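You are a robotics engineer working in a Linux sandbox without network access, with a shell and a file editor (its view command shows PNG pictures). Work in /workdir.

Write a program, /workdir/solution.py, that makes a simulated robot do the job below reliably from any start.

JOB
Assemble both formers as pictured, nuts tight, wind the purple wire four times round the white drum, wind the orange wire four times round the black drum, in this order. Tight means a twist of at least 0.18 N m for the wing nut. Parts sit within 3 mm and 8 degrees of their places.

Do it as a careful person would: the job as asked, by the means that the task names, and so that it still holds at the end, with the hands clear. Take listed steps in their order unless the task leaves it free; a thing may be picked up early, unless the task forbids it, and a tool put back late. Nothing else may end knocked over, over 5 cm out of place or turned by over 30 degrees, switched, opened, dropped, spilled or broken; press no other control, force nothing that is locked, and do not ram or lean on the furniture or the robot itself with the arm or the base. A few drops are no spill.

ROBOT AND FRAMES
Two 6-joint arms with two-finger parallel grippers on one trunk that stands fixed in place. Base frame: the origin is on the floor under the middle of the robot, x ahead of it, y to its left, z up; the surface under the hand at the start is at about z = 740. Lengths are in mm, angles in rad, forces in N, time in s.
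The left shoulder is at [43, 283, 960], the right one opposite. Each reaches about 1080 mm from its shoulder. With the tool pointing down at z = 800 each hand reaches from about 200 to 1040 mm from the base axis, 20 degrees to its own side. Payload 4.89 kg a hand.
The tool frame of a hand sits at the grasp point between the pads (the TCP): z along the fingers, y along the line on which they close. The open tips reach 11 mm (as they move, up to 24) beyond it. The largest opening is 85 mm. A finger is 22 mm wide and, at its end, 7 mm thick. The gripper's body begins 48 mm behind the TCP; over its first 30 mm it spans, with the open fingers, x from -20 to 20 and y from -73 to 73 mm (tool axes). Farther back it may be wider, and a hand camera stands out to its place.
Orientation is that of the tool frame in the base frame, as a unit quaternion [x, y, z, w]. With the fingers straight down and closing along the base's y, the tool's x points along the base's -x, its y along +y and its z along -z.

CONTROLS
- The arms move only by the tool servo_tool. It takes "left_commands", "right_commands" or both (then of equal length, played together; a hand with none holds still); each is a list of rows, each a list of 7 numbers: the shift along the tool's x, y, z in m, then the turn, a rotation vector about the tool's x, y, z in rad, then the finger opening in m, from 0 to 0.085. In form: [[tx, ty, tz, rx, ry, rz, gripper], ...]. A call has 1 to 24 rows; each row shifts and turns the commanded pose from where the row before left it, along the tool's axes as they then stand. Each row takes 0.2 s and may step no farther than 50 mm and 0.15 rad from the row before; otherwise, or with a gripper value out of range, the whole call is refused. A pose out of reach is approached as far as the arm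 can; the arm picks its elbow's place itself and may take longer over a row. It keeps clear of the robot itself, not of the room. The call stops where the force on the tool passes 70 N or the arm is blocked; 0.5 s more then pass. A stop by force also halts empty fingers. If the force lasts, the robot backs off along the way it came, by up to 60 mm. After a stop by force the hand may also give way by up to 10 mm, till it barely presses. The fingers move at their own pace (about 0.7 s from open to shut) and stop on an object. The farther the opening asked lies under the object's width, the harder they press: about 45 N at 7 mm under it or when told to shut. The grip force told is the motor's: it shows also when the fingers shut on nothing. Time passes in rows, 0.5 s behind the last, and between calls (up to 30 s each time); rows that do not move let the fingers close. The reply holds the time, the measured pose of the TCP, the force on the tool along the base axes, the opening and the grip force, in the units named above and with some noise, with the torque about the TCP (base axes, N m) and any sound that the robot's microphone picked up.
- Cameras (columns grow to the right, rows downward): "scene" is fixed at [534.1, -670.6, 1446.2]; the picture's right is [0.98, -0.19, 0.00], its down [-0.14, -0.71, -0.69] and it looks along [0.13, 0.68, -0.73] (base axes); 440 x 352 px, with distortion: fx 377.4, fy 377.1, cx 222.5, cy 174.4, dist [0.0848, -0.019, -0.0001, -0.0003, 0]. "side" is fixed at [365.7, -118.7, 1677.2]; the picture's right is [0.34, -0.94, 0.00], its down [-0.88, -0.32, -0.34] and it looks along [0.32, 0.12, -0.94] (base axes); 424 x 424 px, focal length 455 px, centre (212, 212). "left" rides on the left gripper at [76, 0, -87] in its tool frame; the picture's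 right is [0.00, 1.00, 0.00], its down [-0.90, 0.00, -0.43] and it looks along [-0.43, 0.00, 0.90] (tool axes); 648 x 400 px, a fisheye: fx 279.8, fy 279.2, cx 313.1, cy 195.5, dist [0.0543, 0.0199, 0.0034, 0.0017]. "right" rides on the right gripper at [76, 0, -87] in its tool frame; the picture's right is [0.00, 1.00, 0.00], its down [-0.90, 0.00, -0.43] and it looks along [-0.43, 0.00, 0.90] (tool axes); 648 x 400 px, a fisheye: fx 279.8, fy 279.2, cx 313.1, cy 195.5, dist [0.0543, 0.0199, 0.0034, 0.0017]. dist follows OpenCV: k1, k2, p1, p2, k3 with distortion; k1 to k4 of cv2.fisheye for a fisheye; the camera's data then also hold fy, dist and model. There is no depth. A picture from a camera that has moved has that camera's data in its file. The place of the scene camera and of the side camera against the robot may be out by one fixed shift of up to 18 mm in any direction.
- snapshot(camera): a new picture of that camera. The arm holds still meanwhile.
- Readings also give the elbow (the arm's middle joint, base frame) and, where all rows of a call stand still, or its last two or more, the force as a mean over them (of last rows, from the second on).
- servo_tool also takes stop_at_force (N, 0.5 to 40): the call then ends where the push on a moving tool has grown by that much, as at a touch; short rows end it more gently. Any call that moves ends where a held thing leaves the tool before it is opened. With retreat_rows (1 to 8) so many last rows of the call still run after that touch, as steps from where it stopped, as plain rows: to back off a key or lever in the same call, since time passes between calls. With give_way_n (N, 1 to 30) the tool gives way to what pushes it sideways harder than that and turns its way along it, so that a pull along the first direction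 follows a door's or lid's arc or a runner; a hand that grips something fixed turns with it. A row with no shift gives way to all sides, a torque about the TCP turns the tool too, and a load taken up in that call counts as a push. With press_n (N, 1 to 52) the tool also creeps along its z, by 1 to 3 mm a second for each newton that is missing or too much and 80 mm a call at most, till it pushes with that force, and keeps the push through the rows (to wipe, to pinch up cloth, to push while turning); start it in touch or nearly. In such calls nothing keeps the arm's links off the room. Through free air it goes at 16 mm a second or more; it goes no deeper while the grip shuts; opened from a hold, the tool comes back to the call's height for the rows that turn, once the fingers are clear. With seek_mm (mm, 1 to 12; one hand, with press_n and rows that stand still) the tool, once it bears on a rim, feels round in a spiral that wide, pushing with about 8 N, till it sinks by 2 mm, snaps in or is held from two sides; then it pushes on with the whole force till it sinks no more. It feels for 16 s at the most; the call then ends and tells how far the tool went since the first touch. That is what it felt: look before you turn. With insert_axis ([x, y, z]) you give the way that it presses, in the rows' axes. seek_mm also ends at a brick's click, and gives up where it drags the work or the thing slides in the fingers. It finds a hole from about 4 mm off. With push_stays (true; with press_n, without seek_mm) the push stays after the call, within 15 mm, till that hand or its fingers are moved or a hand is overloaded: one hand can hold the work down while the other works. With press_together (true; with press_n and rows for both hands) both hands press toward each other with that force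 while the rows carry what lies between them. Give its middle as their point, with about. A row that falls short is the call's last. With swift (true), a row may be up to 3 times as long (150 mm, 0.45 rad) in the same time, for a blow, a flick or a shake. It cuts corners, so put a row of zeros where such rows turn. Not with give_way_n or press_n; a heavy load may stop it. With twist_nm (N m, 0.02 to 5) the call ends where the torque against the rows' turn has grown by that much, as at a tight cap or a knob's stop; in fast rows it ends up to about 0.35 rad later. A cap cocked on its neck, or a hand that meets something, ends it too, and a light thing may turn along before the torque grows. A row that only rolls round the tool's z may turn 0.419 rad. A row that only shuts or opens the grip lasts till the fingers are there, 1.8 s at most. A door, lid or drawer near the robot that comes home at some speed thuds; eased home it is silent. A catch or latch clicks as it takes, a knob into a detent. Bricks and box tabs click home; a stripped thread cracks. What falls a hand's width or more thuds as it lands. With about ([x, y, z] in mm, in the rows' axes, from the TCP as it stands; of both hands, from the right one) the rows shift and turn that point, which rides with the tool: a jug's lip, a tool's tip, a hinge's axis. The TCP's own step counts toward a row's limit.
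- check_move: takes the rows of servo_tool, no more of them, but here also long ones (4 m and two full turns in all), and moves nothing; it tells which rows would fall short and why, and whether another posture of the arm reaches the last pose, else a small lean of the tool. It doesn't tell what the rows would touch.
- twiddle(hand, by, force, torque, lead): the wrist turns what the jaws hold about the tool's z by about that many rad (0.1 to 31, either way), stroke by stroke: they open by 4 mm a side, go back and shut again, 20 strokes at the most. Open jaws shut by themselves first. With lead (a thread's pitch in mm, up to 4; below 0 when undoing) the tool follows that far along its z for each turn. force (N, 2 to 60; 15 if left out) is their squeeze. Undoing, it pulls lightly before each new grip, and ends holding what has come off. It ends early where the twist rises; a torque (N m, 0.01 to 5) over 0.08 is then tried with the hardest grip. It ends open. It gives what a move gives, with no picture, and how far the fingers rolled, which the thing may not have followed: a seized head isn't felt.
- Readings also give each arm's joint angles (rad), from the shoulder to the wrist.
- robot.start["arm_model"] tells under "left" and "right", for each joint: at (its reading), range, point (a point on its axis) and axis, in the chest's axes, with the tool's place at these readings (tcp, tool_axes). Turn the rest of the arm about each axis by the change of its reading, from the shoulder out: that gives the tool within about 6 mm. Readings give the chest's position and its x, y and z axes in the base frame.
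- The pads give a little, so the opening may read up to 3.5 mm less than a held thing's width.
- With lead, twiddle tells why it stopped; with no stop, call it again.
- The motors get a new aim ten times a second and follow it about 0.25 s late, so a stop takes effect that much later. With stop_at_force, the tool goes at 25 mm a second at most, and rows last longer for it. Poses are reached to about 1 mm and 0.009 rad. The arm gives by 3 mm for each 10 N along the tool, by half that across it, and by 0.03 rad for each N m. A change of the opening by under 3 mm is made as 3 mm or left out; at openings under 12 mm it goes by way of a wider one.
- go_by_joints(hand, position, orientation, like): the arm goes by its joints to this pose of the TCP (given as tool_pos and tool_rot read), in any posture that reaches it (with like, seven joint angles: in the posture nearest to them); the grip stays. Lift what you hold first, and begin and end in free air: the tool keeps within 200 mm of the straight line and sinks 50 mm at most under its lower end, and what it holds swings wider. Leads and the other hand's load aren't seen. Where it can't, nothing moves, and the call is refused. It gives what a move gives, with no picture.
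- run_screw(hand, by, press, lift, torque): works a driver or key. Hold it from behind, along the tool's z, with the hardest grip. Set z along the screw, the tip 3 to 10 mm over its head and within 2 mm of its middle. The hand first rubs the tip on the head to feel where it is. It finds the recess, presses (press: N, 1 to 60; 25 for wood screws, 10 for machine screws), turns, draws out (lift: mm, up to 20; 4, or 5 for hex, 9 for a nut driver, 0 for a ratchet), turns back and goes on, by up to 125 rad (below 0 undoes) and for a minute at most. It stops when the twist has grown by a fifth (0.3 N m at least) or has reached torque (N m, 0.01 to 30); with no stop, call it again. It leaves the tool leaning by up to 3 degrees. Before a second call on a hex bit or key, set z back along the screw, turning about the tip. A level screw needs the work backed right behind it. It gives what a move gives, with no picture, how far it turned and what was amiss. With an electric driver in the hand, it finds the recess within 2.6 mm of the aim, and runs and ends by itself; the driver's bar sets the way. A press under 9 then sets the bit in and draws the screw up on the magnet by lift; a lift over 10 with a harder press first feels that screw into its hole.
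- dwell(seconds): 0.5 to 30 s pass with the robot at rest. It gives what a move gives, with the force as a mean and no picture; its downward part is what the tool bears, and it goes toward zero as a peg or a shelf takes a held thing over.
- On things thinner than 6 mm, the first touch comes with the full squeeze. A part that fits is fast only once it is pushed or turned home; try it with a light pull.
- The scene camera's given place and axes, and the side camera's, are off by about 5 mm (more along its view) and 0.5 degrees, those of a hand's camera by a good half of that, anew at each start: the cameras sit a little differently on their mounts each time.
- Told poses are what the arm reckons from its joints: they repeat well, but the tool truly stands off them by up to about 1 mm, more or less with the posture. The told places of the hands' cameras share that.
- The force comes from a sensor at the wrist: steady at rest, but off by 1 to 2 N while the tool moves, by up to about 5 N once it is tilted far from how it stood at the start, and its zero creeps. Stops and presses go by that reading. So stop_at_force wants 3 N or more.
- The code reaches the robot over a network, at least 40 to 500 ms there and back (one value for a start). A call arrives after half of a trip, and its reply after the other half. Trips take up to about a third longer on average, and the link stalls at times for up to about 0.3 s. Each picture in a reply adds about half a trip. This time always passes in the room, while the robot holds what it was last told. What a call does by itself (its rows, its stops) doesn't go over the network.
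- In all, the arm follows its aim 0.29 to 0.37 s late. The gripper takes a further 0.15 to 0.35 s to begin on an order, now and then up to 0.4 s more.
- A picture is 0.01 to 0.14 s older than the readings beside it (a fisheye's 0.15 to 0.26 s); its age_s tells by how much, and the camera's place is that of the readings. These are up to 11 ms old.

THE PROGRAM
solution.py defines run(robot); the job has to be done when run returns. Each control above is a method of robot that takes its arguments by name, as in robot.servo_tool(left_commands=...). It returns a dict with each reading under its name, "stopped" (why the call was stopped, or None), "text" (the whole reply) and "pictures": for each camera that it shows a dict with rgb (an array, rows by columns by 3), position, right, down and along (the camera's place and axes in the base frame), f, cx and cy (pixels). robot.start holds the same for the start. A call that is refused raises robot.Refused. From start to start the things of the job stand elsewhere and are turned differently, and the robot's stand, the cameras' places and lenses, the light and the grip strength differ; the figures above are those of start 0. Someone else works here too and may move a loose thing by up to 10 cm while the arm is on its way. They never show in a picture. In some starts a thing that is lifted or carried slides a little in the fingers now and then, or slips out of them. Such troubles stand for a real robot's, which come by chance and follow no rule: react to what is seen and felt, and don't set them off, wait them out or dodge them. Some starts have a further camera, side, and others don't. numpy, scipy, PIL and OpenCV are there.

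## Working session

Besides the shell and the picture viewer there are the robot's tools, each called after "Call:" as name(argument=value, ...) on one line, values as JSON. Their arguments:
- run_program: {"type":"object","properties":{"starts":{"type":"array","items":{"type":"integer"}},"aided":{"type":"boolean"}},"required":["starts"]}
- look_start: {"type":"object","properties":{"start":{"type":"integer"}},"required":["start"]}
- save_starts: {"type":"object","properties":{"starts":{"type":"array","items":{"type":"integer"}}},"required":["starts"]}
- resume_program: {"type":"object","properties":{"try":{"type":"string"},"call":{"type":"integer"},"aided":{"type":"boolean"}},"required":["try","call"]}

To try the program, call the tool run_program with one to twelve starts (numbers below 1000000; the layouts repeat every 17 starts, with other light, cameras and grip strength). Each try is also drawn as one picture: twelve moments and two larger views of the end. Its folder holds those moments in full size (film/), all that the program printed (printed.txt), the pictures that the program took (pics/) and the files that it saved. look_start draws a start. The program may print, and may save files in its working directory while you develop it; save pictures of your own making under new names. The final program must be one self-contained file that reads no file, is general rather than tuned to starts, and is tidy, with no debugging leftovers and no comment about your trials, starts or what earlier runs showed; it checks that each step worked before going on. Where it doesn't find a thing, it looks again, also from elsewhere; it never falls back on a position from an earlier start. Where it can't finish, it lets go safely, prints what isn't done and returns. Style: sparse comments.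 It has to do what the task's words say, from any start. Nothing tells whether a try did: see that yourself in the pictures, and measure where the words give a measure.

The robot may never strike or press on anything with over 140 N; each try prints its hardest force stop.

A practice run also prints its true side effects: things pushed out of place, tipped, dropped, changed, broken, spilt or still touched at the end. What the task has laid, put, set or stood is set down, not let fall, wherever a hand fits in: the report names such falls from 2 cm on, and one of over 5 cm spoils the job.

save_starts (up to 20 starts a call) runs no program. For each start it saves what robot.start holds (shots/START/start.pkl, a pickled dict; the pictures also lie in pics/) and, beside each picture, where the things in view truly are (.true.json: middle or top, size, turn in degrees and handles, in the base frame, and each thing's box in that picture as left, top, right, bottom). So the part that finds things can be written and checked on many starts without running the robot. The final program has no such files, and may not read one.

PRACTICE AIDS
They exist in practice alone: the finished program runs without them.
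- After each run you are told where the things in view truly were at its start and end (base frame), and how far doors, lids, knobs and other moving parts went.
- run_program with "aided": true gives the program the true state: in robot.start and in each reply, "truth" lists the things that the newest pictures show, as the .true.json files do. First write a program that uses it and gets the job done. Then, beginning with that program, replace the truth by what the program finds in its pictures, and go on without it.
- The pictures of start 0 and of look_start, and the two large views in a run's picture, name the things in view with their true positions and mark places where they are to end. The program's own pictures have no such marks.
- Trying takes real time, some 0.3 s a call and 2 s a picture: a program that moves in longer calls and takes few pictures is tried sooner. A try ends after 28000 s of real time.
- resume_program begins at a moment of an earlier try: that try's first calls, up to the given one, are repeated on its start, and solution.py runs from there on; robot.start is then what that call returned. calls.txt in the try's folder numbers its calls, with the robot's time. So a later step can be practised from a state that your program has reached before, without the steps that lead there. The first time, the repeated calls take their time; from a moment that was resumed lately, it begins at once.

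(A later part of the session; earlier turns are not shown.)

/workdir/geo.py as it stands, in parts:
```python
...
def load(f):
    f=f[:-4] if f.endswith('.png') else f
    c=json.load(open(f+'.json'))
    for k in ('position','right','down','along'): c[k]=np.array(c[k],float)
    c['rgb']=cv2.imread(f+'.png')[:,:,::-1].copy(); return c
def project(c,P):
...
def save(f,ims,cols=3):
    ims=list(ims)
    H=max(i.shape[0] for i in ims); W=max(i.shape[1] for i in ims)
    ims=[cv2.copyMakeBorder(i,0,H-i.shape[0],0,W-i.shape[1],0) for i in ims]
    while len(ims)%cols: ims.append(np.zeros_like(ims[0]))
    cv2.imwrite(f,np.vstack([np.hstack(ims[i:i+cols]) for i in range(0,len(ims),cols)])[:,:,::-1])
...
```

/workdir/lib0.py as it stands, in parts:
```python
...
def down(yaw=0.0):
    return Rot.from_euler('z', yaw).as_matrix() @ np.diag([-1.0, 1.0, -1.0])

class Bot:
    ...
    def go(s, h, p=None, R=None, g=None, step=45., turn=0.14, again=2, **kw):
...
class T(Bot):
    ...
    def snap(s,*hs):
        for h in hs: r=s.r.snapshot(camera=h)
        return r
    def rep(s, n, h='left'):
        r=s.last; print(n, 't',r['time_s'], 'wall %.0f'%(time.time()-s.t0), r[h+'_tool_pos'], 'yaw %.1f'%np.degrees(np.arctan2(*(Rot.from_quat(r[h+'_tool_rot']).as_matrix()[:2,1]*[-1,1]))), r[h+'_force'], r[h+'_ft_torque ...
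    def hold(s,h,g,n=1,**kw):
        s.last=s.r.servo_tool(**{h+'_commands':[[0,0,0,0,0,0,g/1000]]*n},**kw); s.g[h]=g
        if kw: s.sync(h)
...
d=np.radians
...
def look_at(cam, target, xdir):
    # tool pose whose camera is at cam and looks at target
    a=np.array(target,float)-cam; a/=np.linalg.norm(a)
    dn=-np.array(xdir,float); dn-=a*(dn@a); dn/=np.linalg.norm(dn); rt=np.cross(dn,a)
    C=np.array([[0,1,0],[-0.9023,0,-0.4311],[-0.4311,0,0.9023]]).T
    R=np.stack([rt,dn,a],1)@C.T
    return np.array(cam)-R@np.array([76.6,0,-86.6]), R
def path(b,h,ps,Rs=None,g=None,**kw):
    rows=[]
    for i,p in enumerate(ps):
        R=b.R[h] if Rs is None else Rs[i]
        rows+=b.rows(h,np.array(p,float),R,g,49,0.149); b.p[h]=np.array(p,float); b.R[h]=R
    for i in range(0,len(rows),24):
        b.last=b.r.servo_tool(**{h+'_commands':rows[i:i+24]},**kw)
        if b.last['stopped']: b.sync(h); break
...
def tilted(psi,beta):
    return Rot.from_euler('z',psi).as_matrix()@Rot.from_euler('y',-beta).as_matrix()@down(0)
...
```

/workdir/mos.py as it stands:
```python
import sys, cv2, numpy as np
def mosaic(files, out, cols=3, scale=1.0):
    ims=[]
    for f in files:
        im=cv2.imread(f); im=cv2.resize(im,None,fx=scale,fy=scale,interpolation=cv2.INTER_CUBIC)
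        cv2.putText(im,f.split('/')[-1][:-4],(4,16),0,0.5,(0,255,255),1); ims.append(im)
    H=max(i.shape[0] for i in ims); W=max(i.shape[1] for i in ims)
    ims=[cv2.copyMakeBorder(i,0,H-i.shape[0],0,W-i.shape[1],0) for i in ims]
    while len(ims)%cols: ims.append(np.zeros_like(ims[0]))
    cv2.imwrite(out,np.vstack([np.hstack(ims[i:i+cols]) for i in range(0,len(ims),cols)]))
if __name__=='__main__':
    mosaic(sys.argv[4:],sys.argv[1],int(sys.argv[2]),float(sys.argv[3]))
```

View /workdir/v/a.png

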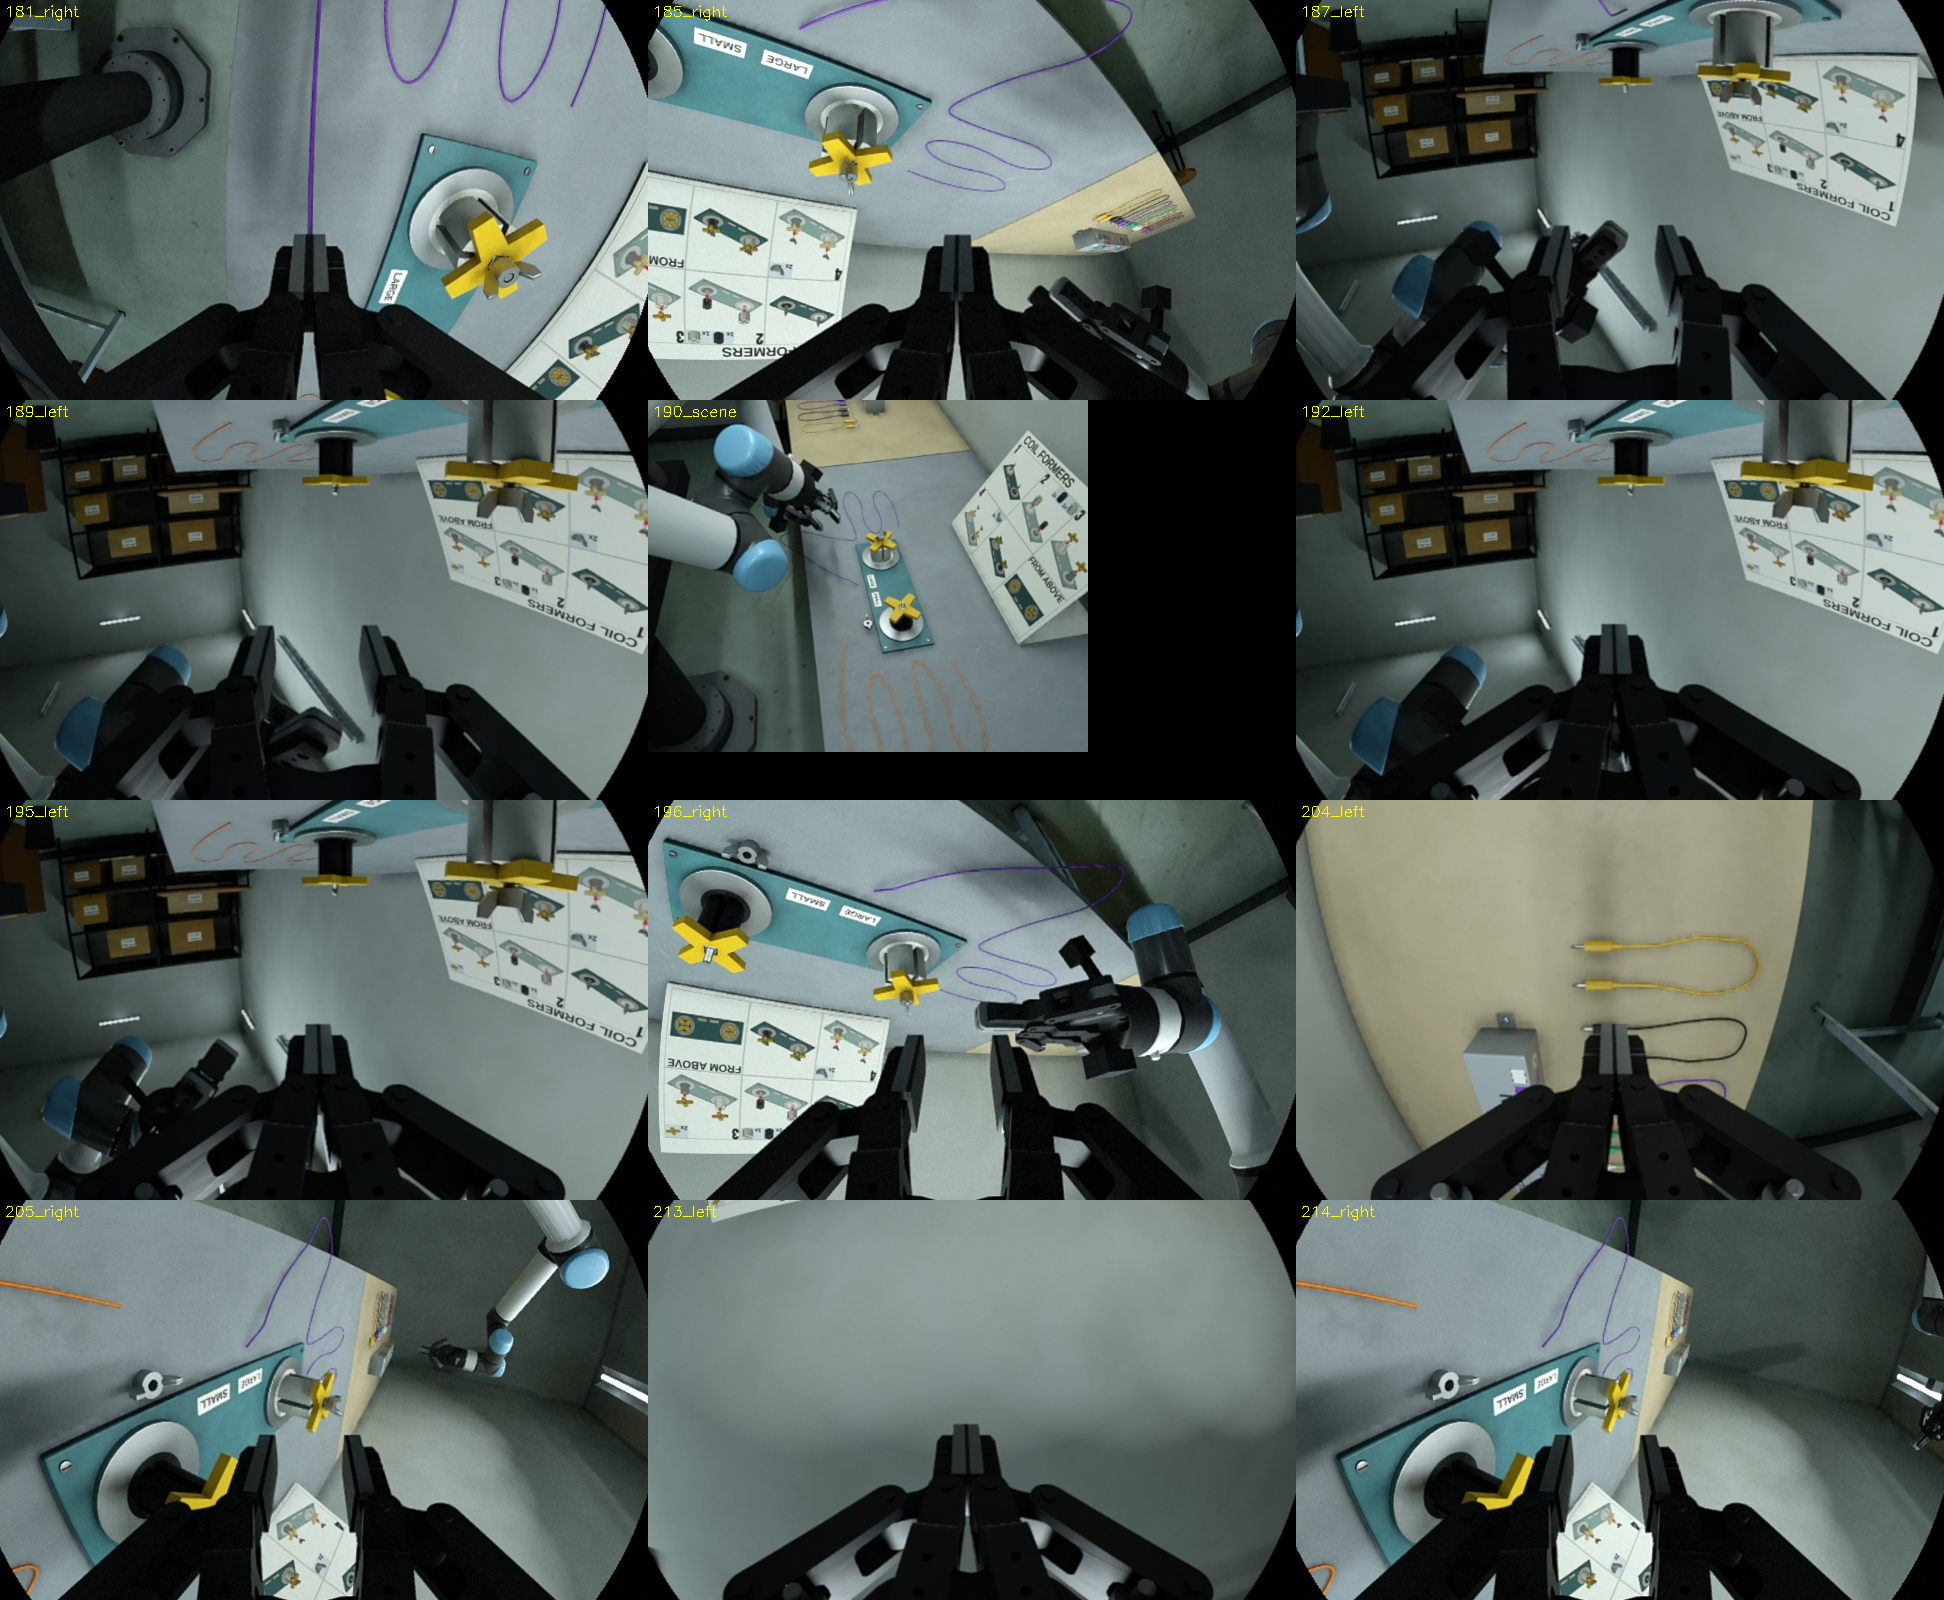

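```bash
cd /workdir; cat lib0.py > solution.py; cat >> solution.py <<'EOF'
def run(robot):
    b = T(robot); h='left'; o='right'; b.g[h]=0
    L=np.array([703.3,34.6]); ZF=754
    b.hold(h,50); b.go(h,b.p[h]+[0,0,40])
    G=np.array([565.3,86.4]); u=np.array([-0.149,0.989,0]); psi=np.arctan2(u[1],u[0])
    W=np.r_[G,810.]; Ro=tilted(psi,d(60))
    b.go(o,W-130*u+[0,0,60],Ro,g=30)
    b.go(h,[*G,875],down(psi-np.pi),g=20)
    b.go(h,[*G,768],g=14); b.go(h,[*G,762],step=1,stop_at_force=3); b.rep('touch'); b.go(h,b.p[h]-[0,0,1.5]); b.hold(h,0); b.rep('grip')
    b.go(h,W+[0,0,23]); b.go(o,W-90*u); b.snap(o); b.go(o,W-43*u); b.snap(o); b.hold(o,0); b.rep('clamp',o); b.snap(o)
    b.hold(h,20); b.snap(h); b.go(h,W); b.snap(h,o); b.hold(h,0); b.rep('deep'); b.hold(o,30); b.go(o,W-120*u); b.snap(h,o)
    b.go(o,[560,-250,950])
    b.go(o,*look_at([560,-290,900],[700,35,790],[-1,-.3,0]))
    r=100; z=785+12
    b.go(h,[603,0,z+5],down(-np.pi/2)); b.rep('lift')
    a=np.pi+np.pi*np.arange(3,13)/12
    path(b,h,[[L[0]+r*np.cos(t),L[1]+r*np.sin(t),z-10] for t in a],[down(t-1.5*np.pi) for t in a]); b.rep('half')
    b.go(h,[L[0]+40,L[1]+120,z-10],step=25)
    S0=780; per=190
    b.go(h,[L[0]+28,L[1]+400,z+50],step=30); b.rep('pull')
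    sl=d(15)
    b.go(h,[L[0]+28,L[1]+S0*np.cos(sl),ZF+S0*np.sin(sl)],step=30); b.rep('pull'); b.snap(h,o)
    def pose(c,s,a,beta,psi=None):
        t=2*np.pi*(c-0.5); e=np.array([np.cos(t),np.sin(t)]); f=np.array([-e[1],e[0]])
        tip=np.r_[L+28*e+a*np.arcsinh(s/a)*f, ZF+np.hypot(s,a)-a]
        if psi is None: psi=np.arctan2(tip[1]-300,tip[0]-60)
        R=tilted(psi,beta); return tip-2*R[:,2]-11*R[:,0],R
    ps=[pose(0.5,S0,a,d(bt),d(ps)) for a,bt,ps in [(900,15,90),(500,30,70),(300,45,50),(180,60,30),(130,65,15),(100,65,0)]]
    for p,R in ps:
        b.go(h,p,R,step=30); b.rep('rise')
        if b.last['stopped']: return
    b.rep('up'); b.snap(h,'right','scene')
    for k in range(14):
        cs=0.5+0.25*(k+np.arange(1,13)/12)
        ps=[]
        for c in cs:
            s=S0-per*(c-0.5); ps.append(pose(c,s,90,d(np.interp(s,[150,550],[20,70]))))
        path(b,h,[q[0] for q in ps],[q[1] for q in ps]); b.rep('c %.2f'%c); b.snap('right')
        if k%2: b.snap(h)
        if b.last['stopped']: return
    b.go(h,[L[0]-30,L[1]-115,780],down(-np.pi/2),step=15); b.snap(h,'right'); b.hold(h,30); b.go(h,[*b.p[h][:2],900],down(0)); b.go(h,[760,35,900],g=85); b.snap(h,'right')
EOF
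```

```text
(no output)
```

Call:
resume_program(try="008_start0", call=142, aided=true)

```text
start 0: the program ran to its end; ended at 331 s after 86 calls; force stops 0; side effects: none; picture: runs/014_start0/film.png
truly, at the start (base frame, mm): white drum middle [861.0, -91.0, 762.0], turned 79.0 degrees; keeper star middle [843.0, 103.0, 744.0], turned -88.0 degrees; black drum middle [856.0, 19.0, 762.0], turned -75.0 degrees; keeper star middle [838.0, -199.0, 744.0], turned 164.0 degrees; wing nut middle [629.0, -172.0, 750.0], turned 90.0 degrees; wing nut middle [558.0, -55.0, 750.0], turned 122.0 degrees; purple wire middle [659.0, 235.0, 741.0]; orange wire middle [662.0, -383.0, 741.0]
truly, at the end (base frame, mm): white drum middle [703.0, 35.0, 777.0], turned 95.0 degrees; keeper star middle [703.0, 35.0, 804.0], turned -90.0 degrees; black drum middle [703.0, -186.0, 777.0], turned -90.0 degrees; keeper star middle [703.0, -185.0, 804.0], turned 180.0 degrees; wing nut middle [629.0, -172.0, 750.0], turned 90.0 degrees; wing nut middle [703.0, 35.0, 822.0], turned -148.0 degrees; purple wire middle [706.0, 90.0, 757.0]; orange wire middle [662.0, -383.0, 741.0]; former leaflet middle [1032.0, -75.0, 873.0], turned -90.0 degrees
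803.5, 35.1, 786.7] yaw 90.0 [-0.5, 0.0, 0.1] [-0.13, -0.05, 0.02] 0.0 38.4  []
pull t 253.6 wall 130 [731.0, 435.1, 847.7] yaw 89.9 [0.7, 0.1, 0.3] [-0.03, 0.07, 0.01] 0.0 38.3  []
pull t 257.0 wall 140 [731.0, 787.6, 957.8] yaw 89.8 [0.1, 0.3, 0.3] [-0.09, -0.01, 0.0] 0.0 38.6  []
rise t 259.2 wall 151 [730.7, 749.2, 1052.4] yaw 90.2 [1.0, 0.6, 0.0] [-0.09, 0.15, 0.06] 0.0 38.4  []
rise t 261.3 wall 157 [734.5, 655.6, 1189.0] yaw 70.3 [1.6, 0.5, -0.2] [-0.04, 0.23, 0.13] 0.0 38.0  []
rise t 263.4 wall 163 [735.0, 543.9, 1300.2] yaw 50.1 [1.6, 0.5, -1.3] [0.08, 0.1, 0.15] 0.0 38.4  []
rise t 265.2 wall 168 [735.2, 426.7, 1386.4] yaw 30.3 [2.5, -0.2, -2.3] [0.2, -0.05, 0.22] 0.0 38.4  []
rise t 266.7 wall 173 [734.9, 358.0, 1426.6] yaw 15.1 [2.5, 0.2, -2.0] [0.1, -0.05, 0.1] 0.0 38.4  []
rise t 267.9 wall 177 [734.8, 308.6, 1452.1] yaw 0.2 [1.5, 1.7, -1.9] [-0.02, -0.11, -0.2] 0.0 38.2  []
up t 267.9 wall 177 [734.8, 308.6, 1452.1] yaw 0.2 [1.5, 1.7, -1.9] [-0.02, -0.11, -0.2] 0.0 38.2  []
c 0.75 t 272.0 wall 193 [453.9, 60.0, 1414.8] yaw -31.0 [1.2, 0.9, -2.2] [-0.13, -0.17, -0.18] 0.0 38.0  []
c 1.00 t 275.6 wall 205 [677.1, -213.7, 1366.1] yaw -39.7 [0.0, 1.7, -1.4] [-0.12, -0.13, -0.17] 0.0 39.1  []
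c 1.25 t 279.3 wall 221 [945.0, 4.8, 1319.0] yaw -18.5 [1.0, 0.8, -1.7] [-0.02, -0.14, -0.1] 0.0 37.9  []
c 1.50 t 282.9 wall 232 [733.5, 266.4, 1272.5] yaw -2.8 [1.6, 0.3, -2.3] [0.06, -0.21, -0.01] 0.0 37.6  []
c 1.75 t 286.7 wall 246 [480.9, 60.9, 1225.5] yaw -29.3 [0.7, 0.1, -1.5] [-0.02, -0.13, -0.05] 0.0 38.4  []
c 2.00 t 290.2 wall 258 [677.9, -184.8, 1177.9] yaw -38.2 [0.2, 1.0, -1.6] [-0.14, -0.15, -0.12] 0.0 38.3  []
c 2.25 t 294.1 wall 273 [915.7, 5.1, 1130.8] yaw -19.0 [1.3, 0.5, -1.7] [-0.01, -0.07, -0.06] 0.0 38.0  []
c 2.50 t 297.6 wall 285 [736.8, 231.8, 1084.1] yaw -5.6 [1.1, -0.5, -1.3] [0.1, -0.02, 0.08] 0.0 37.0  []
c 2.75 t 301.5 wall 296 [522.7, 59.4, 1036.9] yaw -27.2 [0.5, 0.2, -1.1] [-0.01, -0.02, 0.0] 0.0 36.8  []
c 3.00 t 305.0 wall 305 [682.1, -144.7, 991.1] yaw -35.5 [0.3, 0.1, -0.9] [-0.01, -0.03, -0.03] 0.0 37.3  []
c 3.25 t 308.9 wall 316 [871.2, 3.2, 945.7] yaw -19.8 [0.7, 0.1, -0.6] [-0.04, 0.03, 0.0] 0.0 36.9  []
c 3.50 t 312.4 wall 325 [741.3, 175.1, 899.4] yaw -10.4 [0.2, 0.1, -0.6] [0.01, -0.01, 0.02] 0.0 36.8  []
c 3.75 t 316.2 wall 336 [591.1, 57.9, 854.9] yaw -24.5 [1.2, 0.3, 0.3] [-0.06, 0.13, -0.05] 0.0 36.9  []
c 4.00 t 319.8 wall 353 [685.7, -67.3, 815.7] yaw -30.4 [0.4, 0.3, 0.2] [-0.04, 0.07, 0.0] 0.0 37.1  []
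```

```bash
cd /workdir; P=runs/014_start0/pics; ls $P/*.png | wc -l; python mos.py v/a.png 3 1 $(ls $P/*.png | head -12); python mos.py v/b.png 4 0.75 $(ls $P/*.png | tail -n +13)
```

```text
38
```

View /workdir/v/a.png

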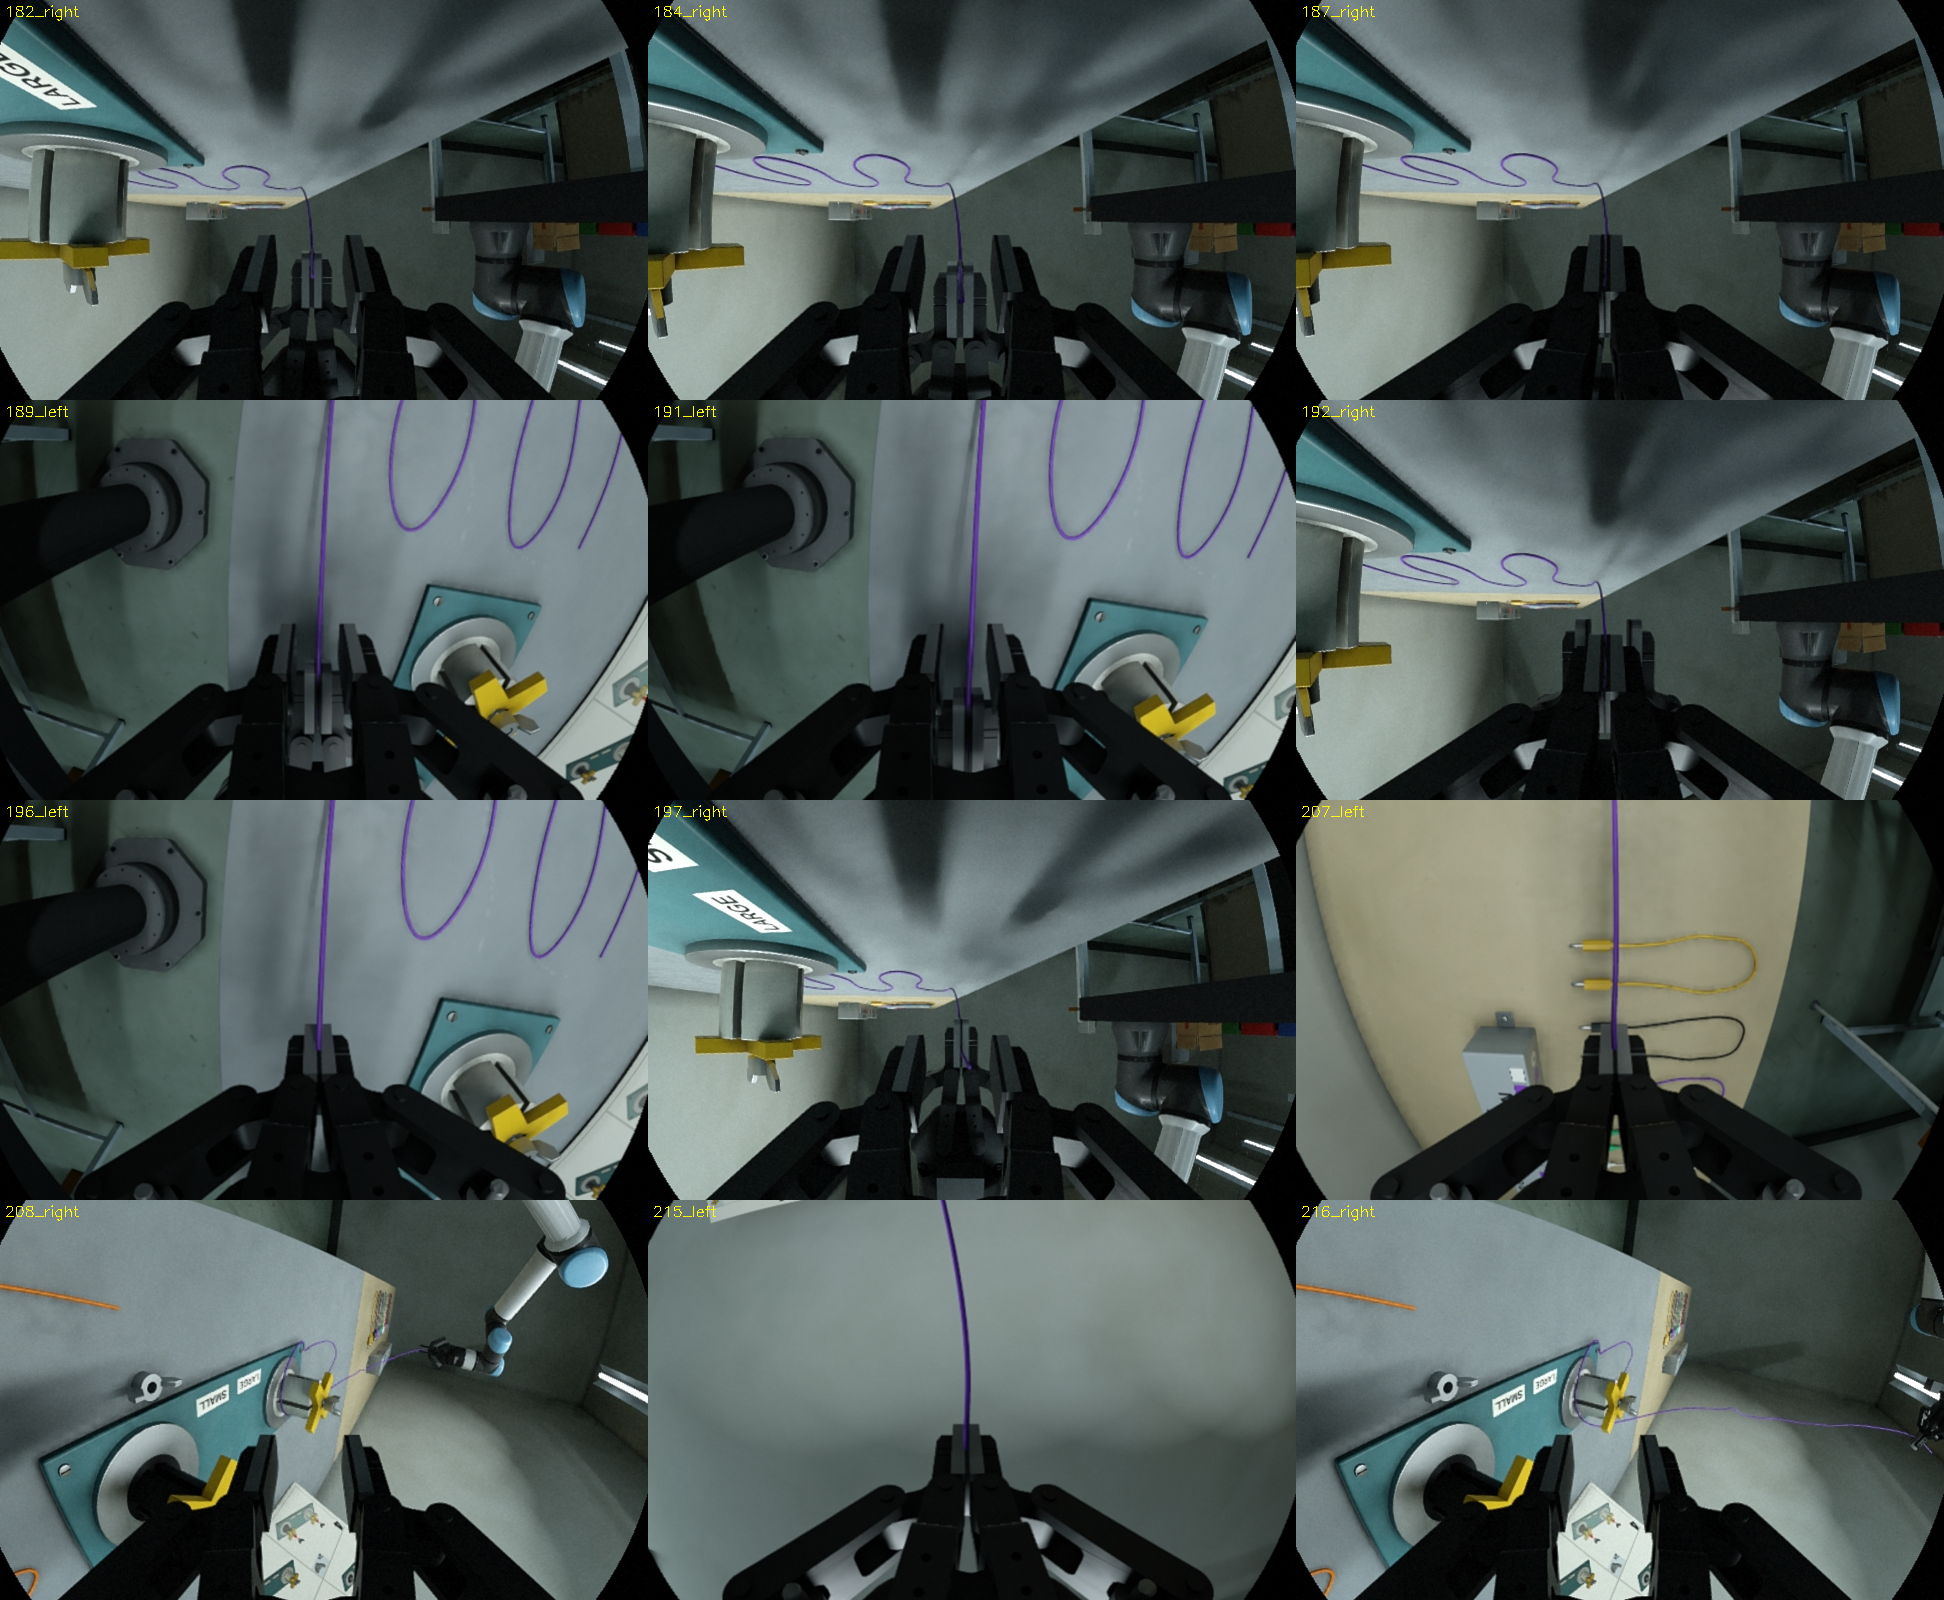

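View /workdir/v/b.png

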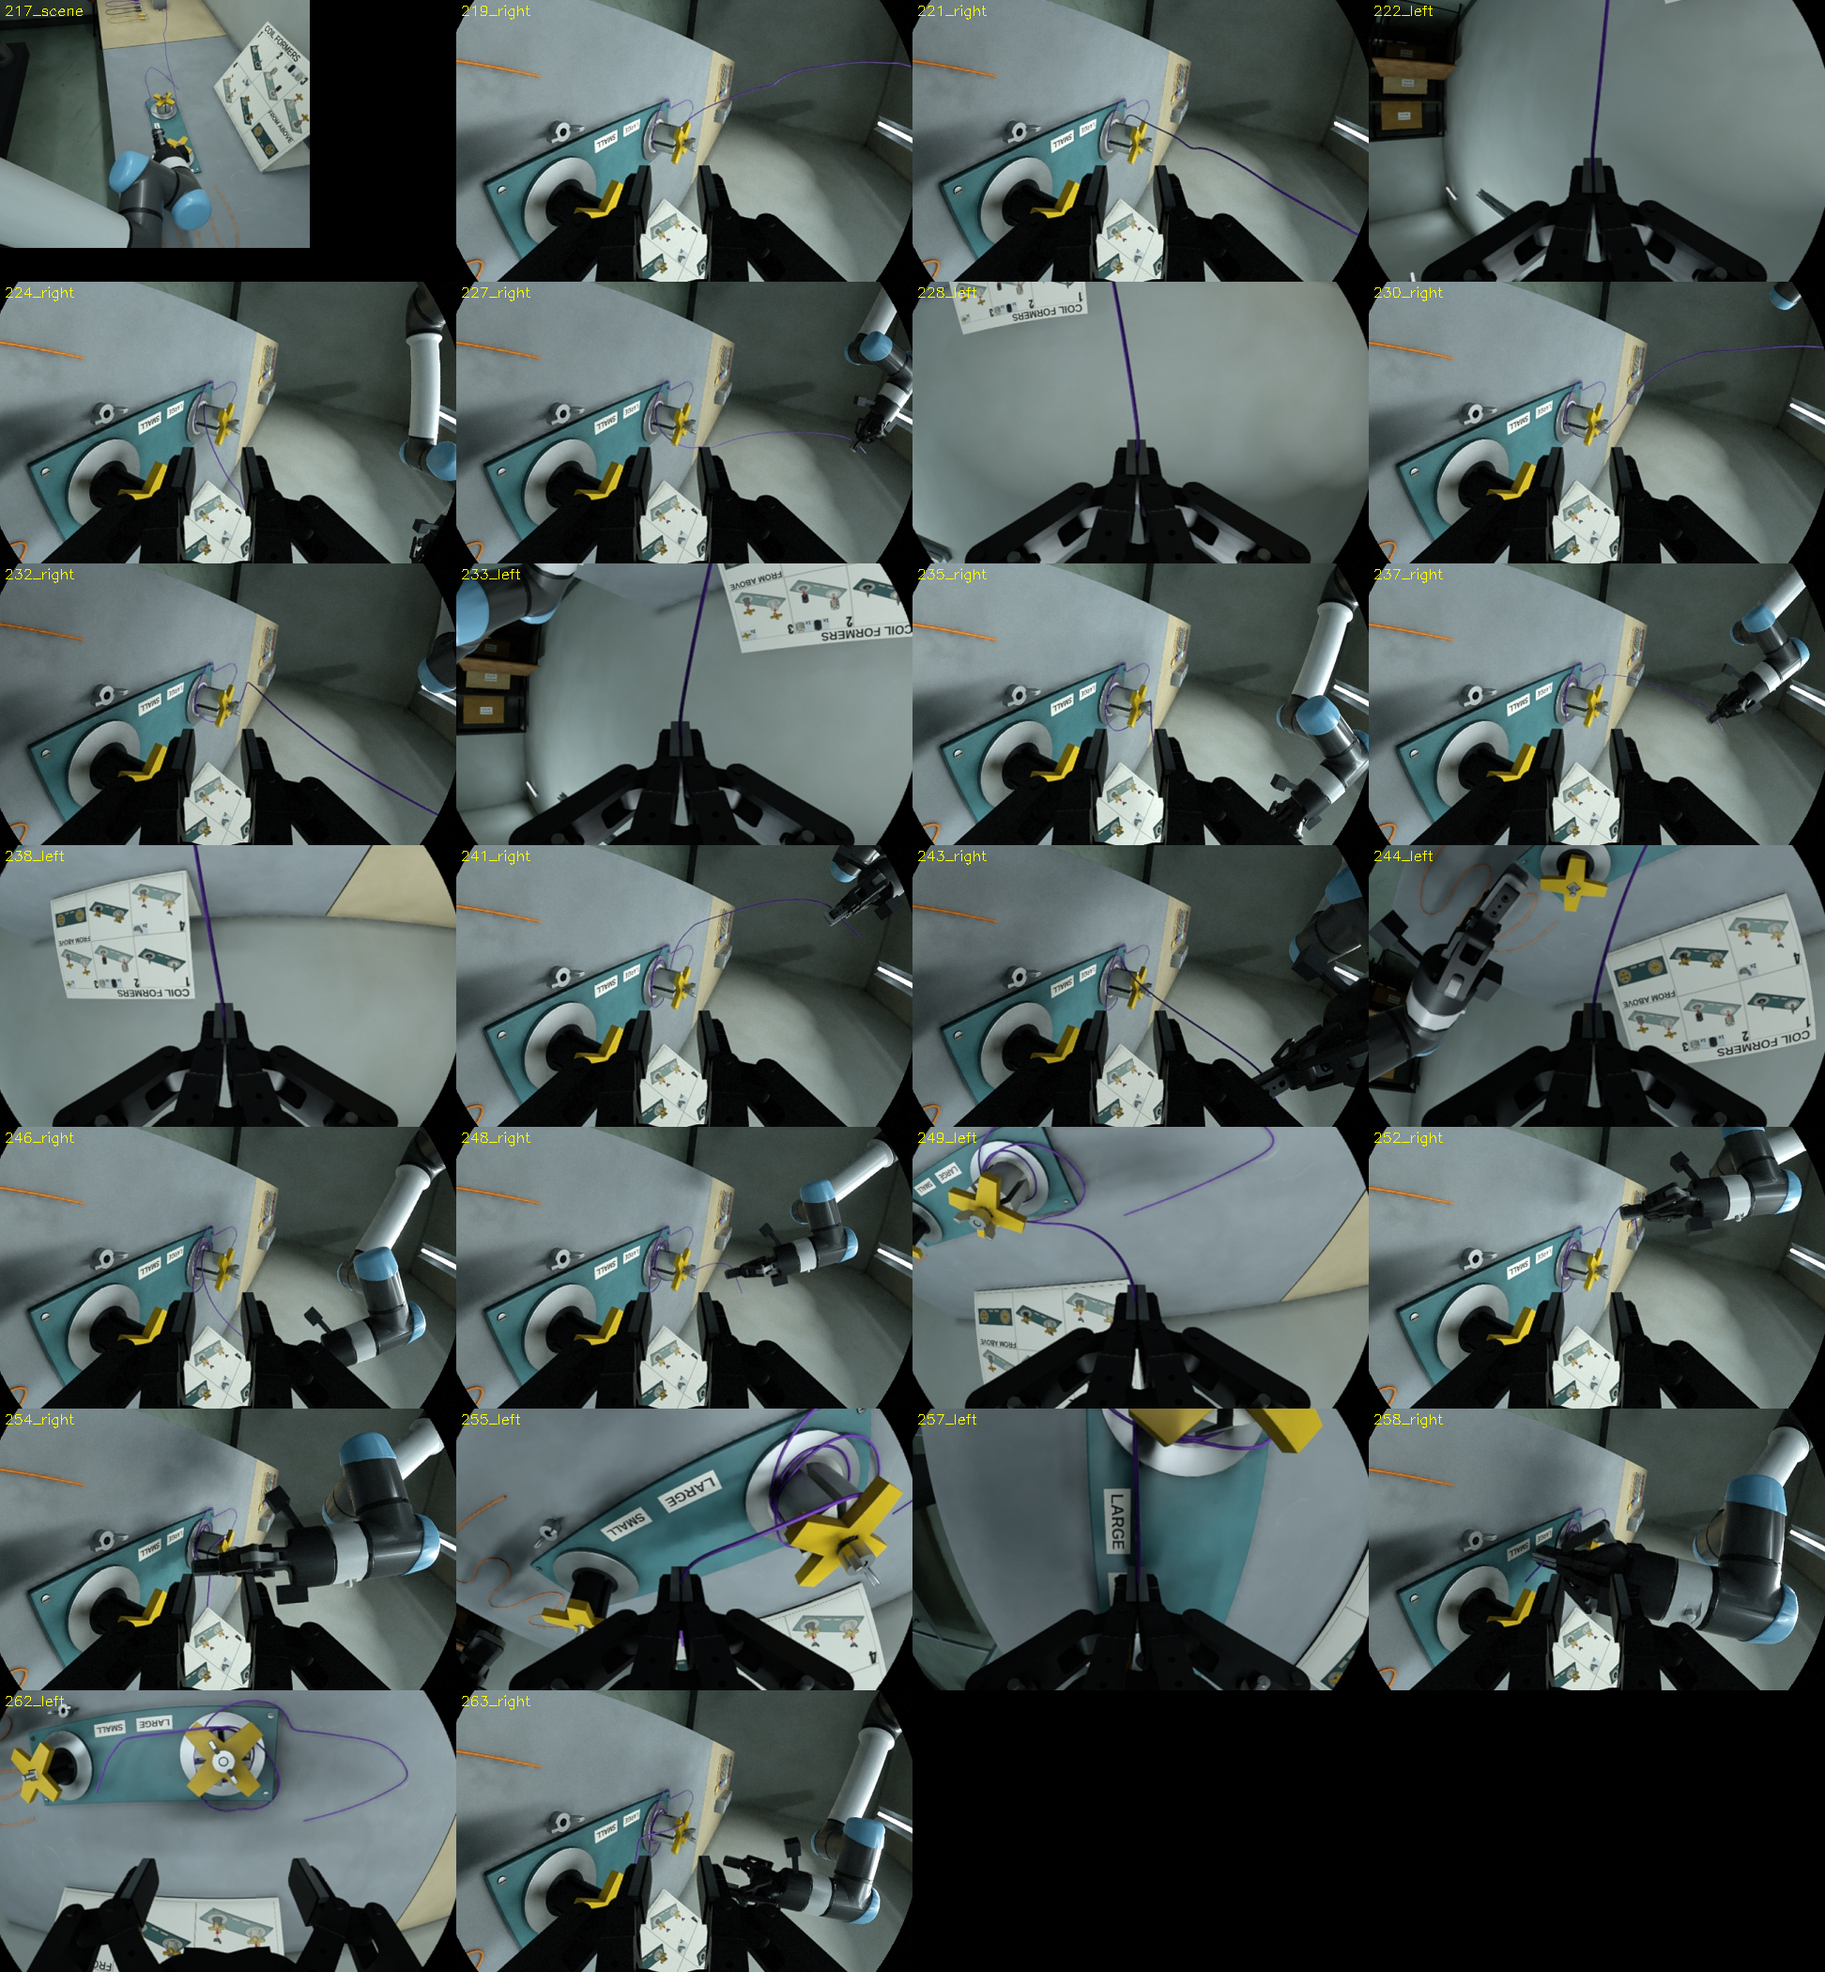

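```bash
cd /workdir; cat > crop.py <<'EOF'
import sys, cv2, numpy as np
from geo import *
# crop.py out cols scale half x y z files
out=sys.argv[1]; cols=int(sys.argv[2]); sc=float(sys.argv[3]); half=int(sys.argv[4]); P=np.array(list(map(float,sys.argv[5:8])))
ims=[]
for f in sys.argv[8:]:
    c=load(f); uv=project(c,P)
    im=cv2.getRectSubPix(c['rgb'],(2*half,2*half),(float(uv[0]),float(uv[1])))
    im=cv2.resize(im,None,fx=sc,fy=sc,interpolation=cv2.INTER_CUBIC); cv2.putText(im,f.split('/')[-1][:-4],(4,16),0,0.5,(255,255,0),1); ims.append(im)
save(out,ims,cols)
EOF
P=runs/014_start0/pics; python crop.py v/a.png 5 3 65 703 35 770 $(ls $P/2*right.png); python mos.py v/b.png 2 1.5 $P/249_left.png $P/255_left.png $P/257_left.png $P/262_left.png
```

```text
(no output)
```

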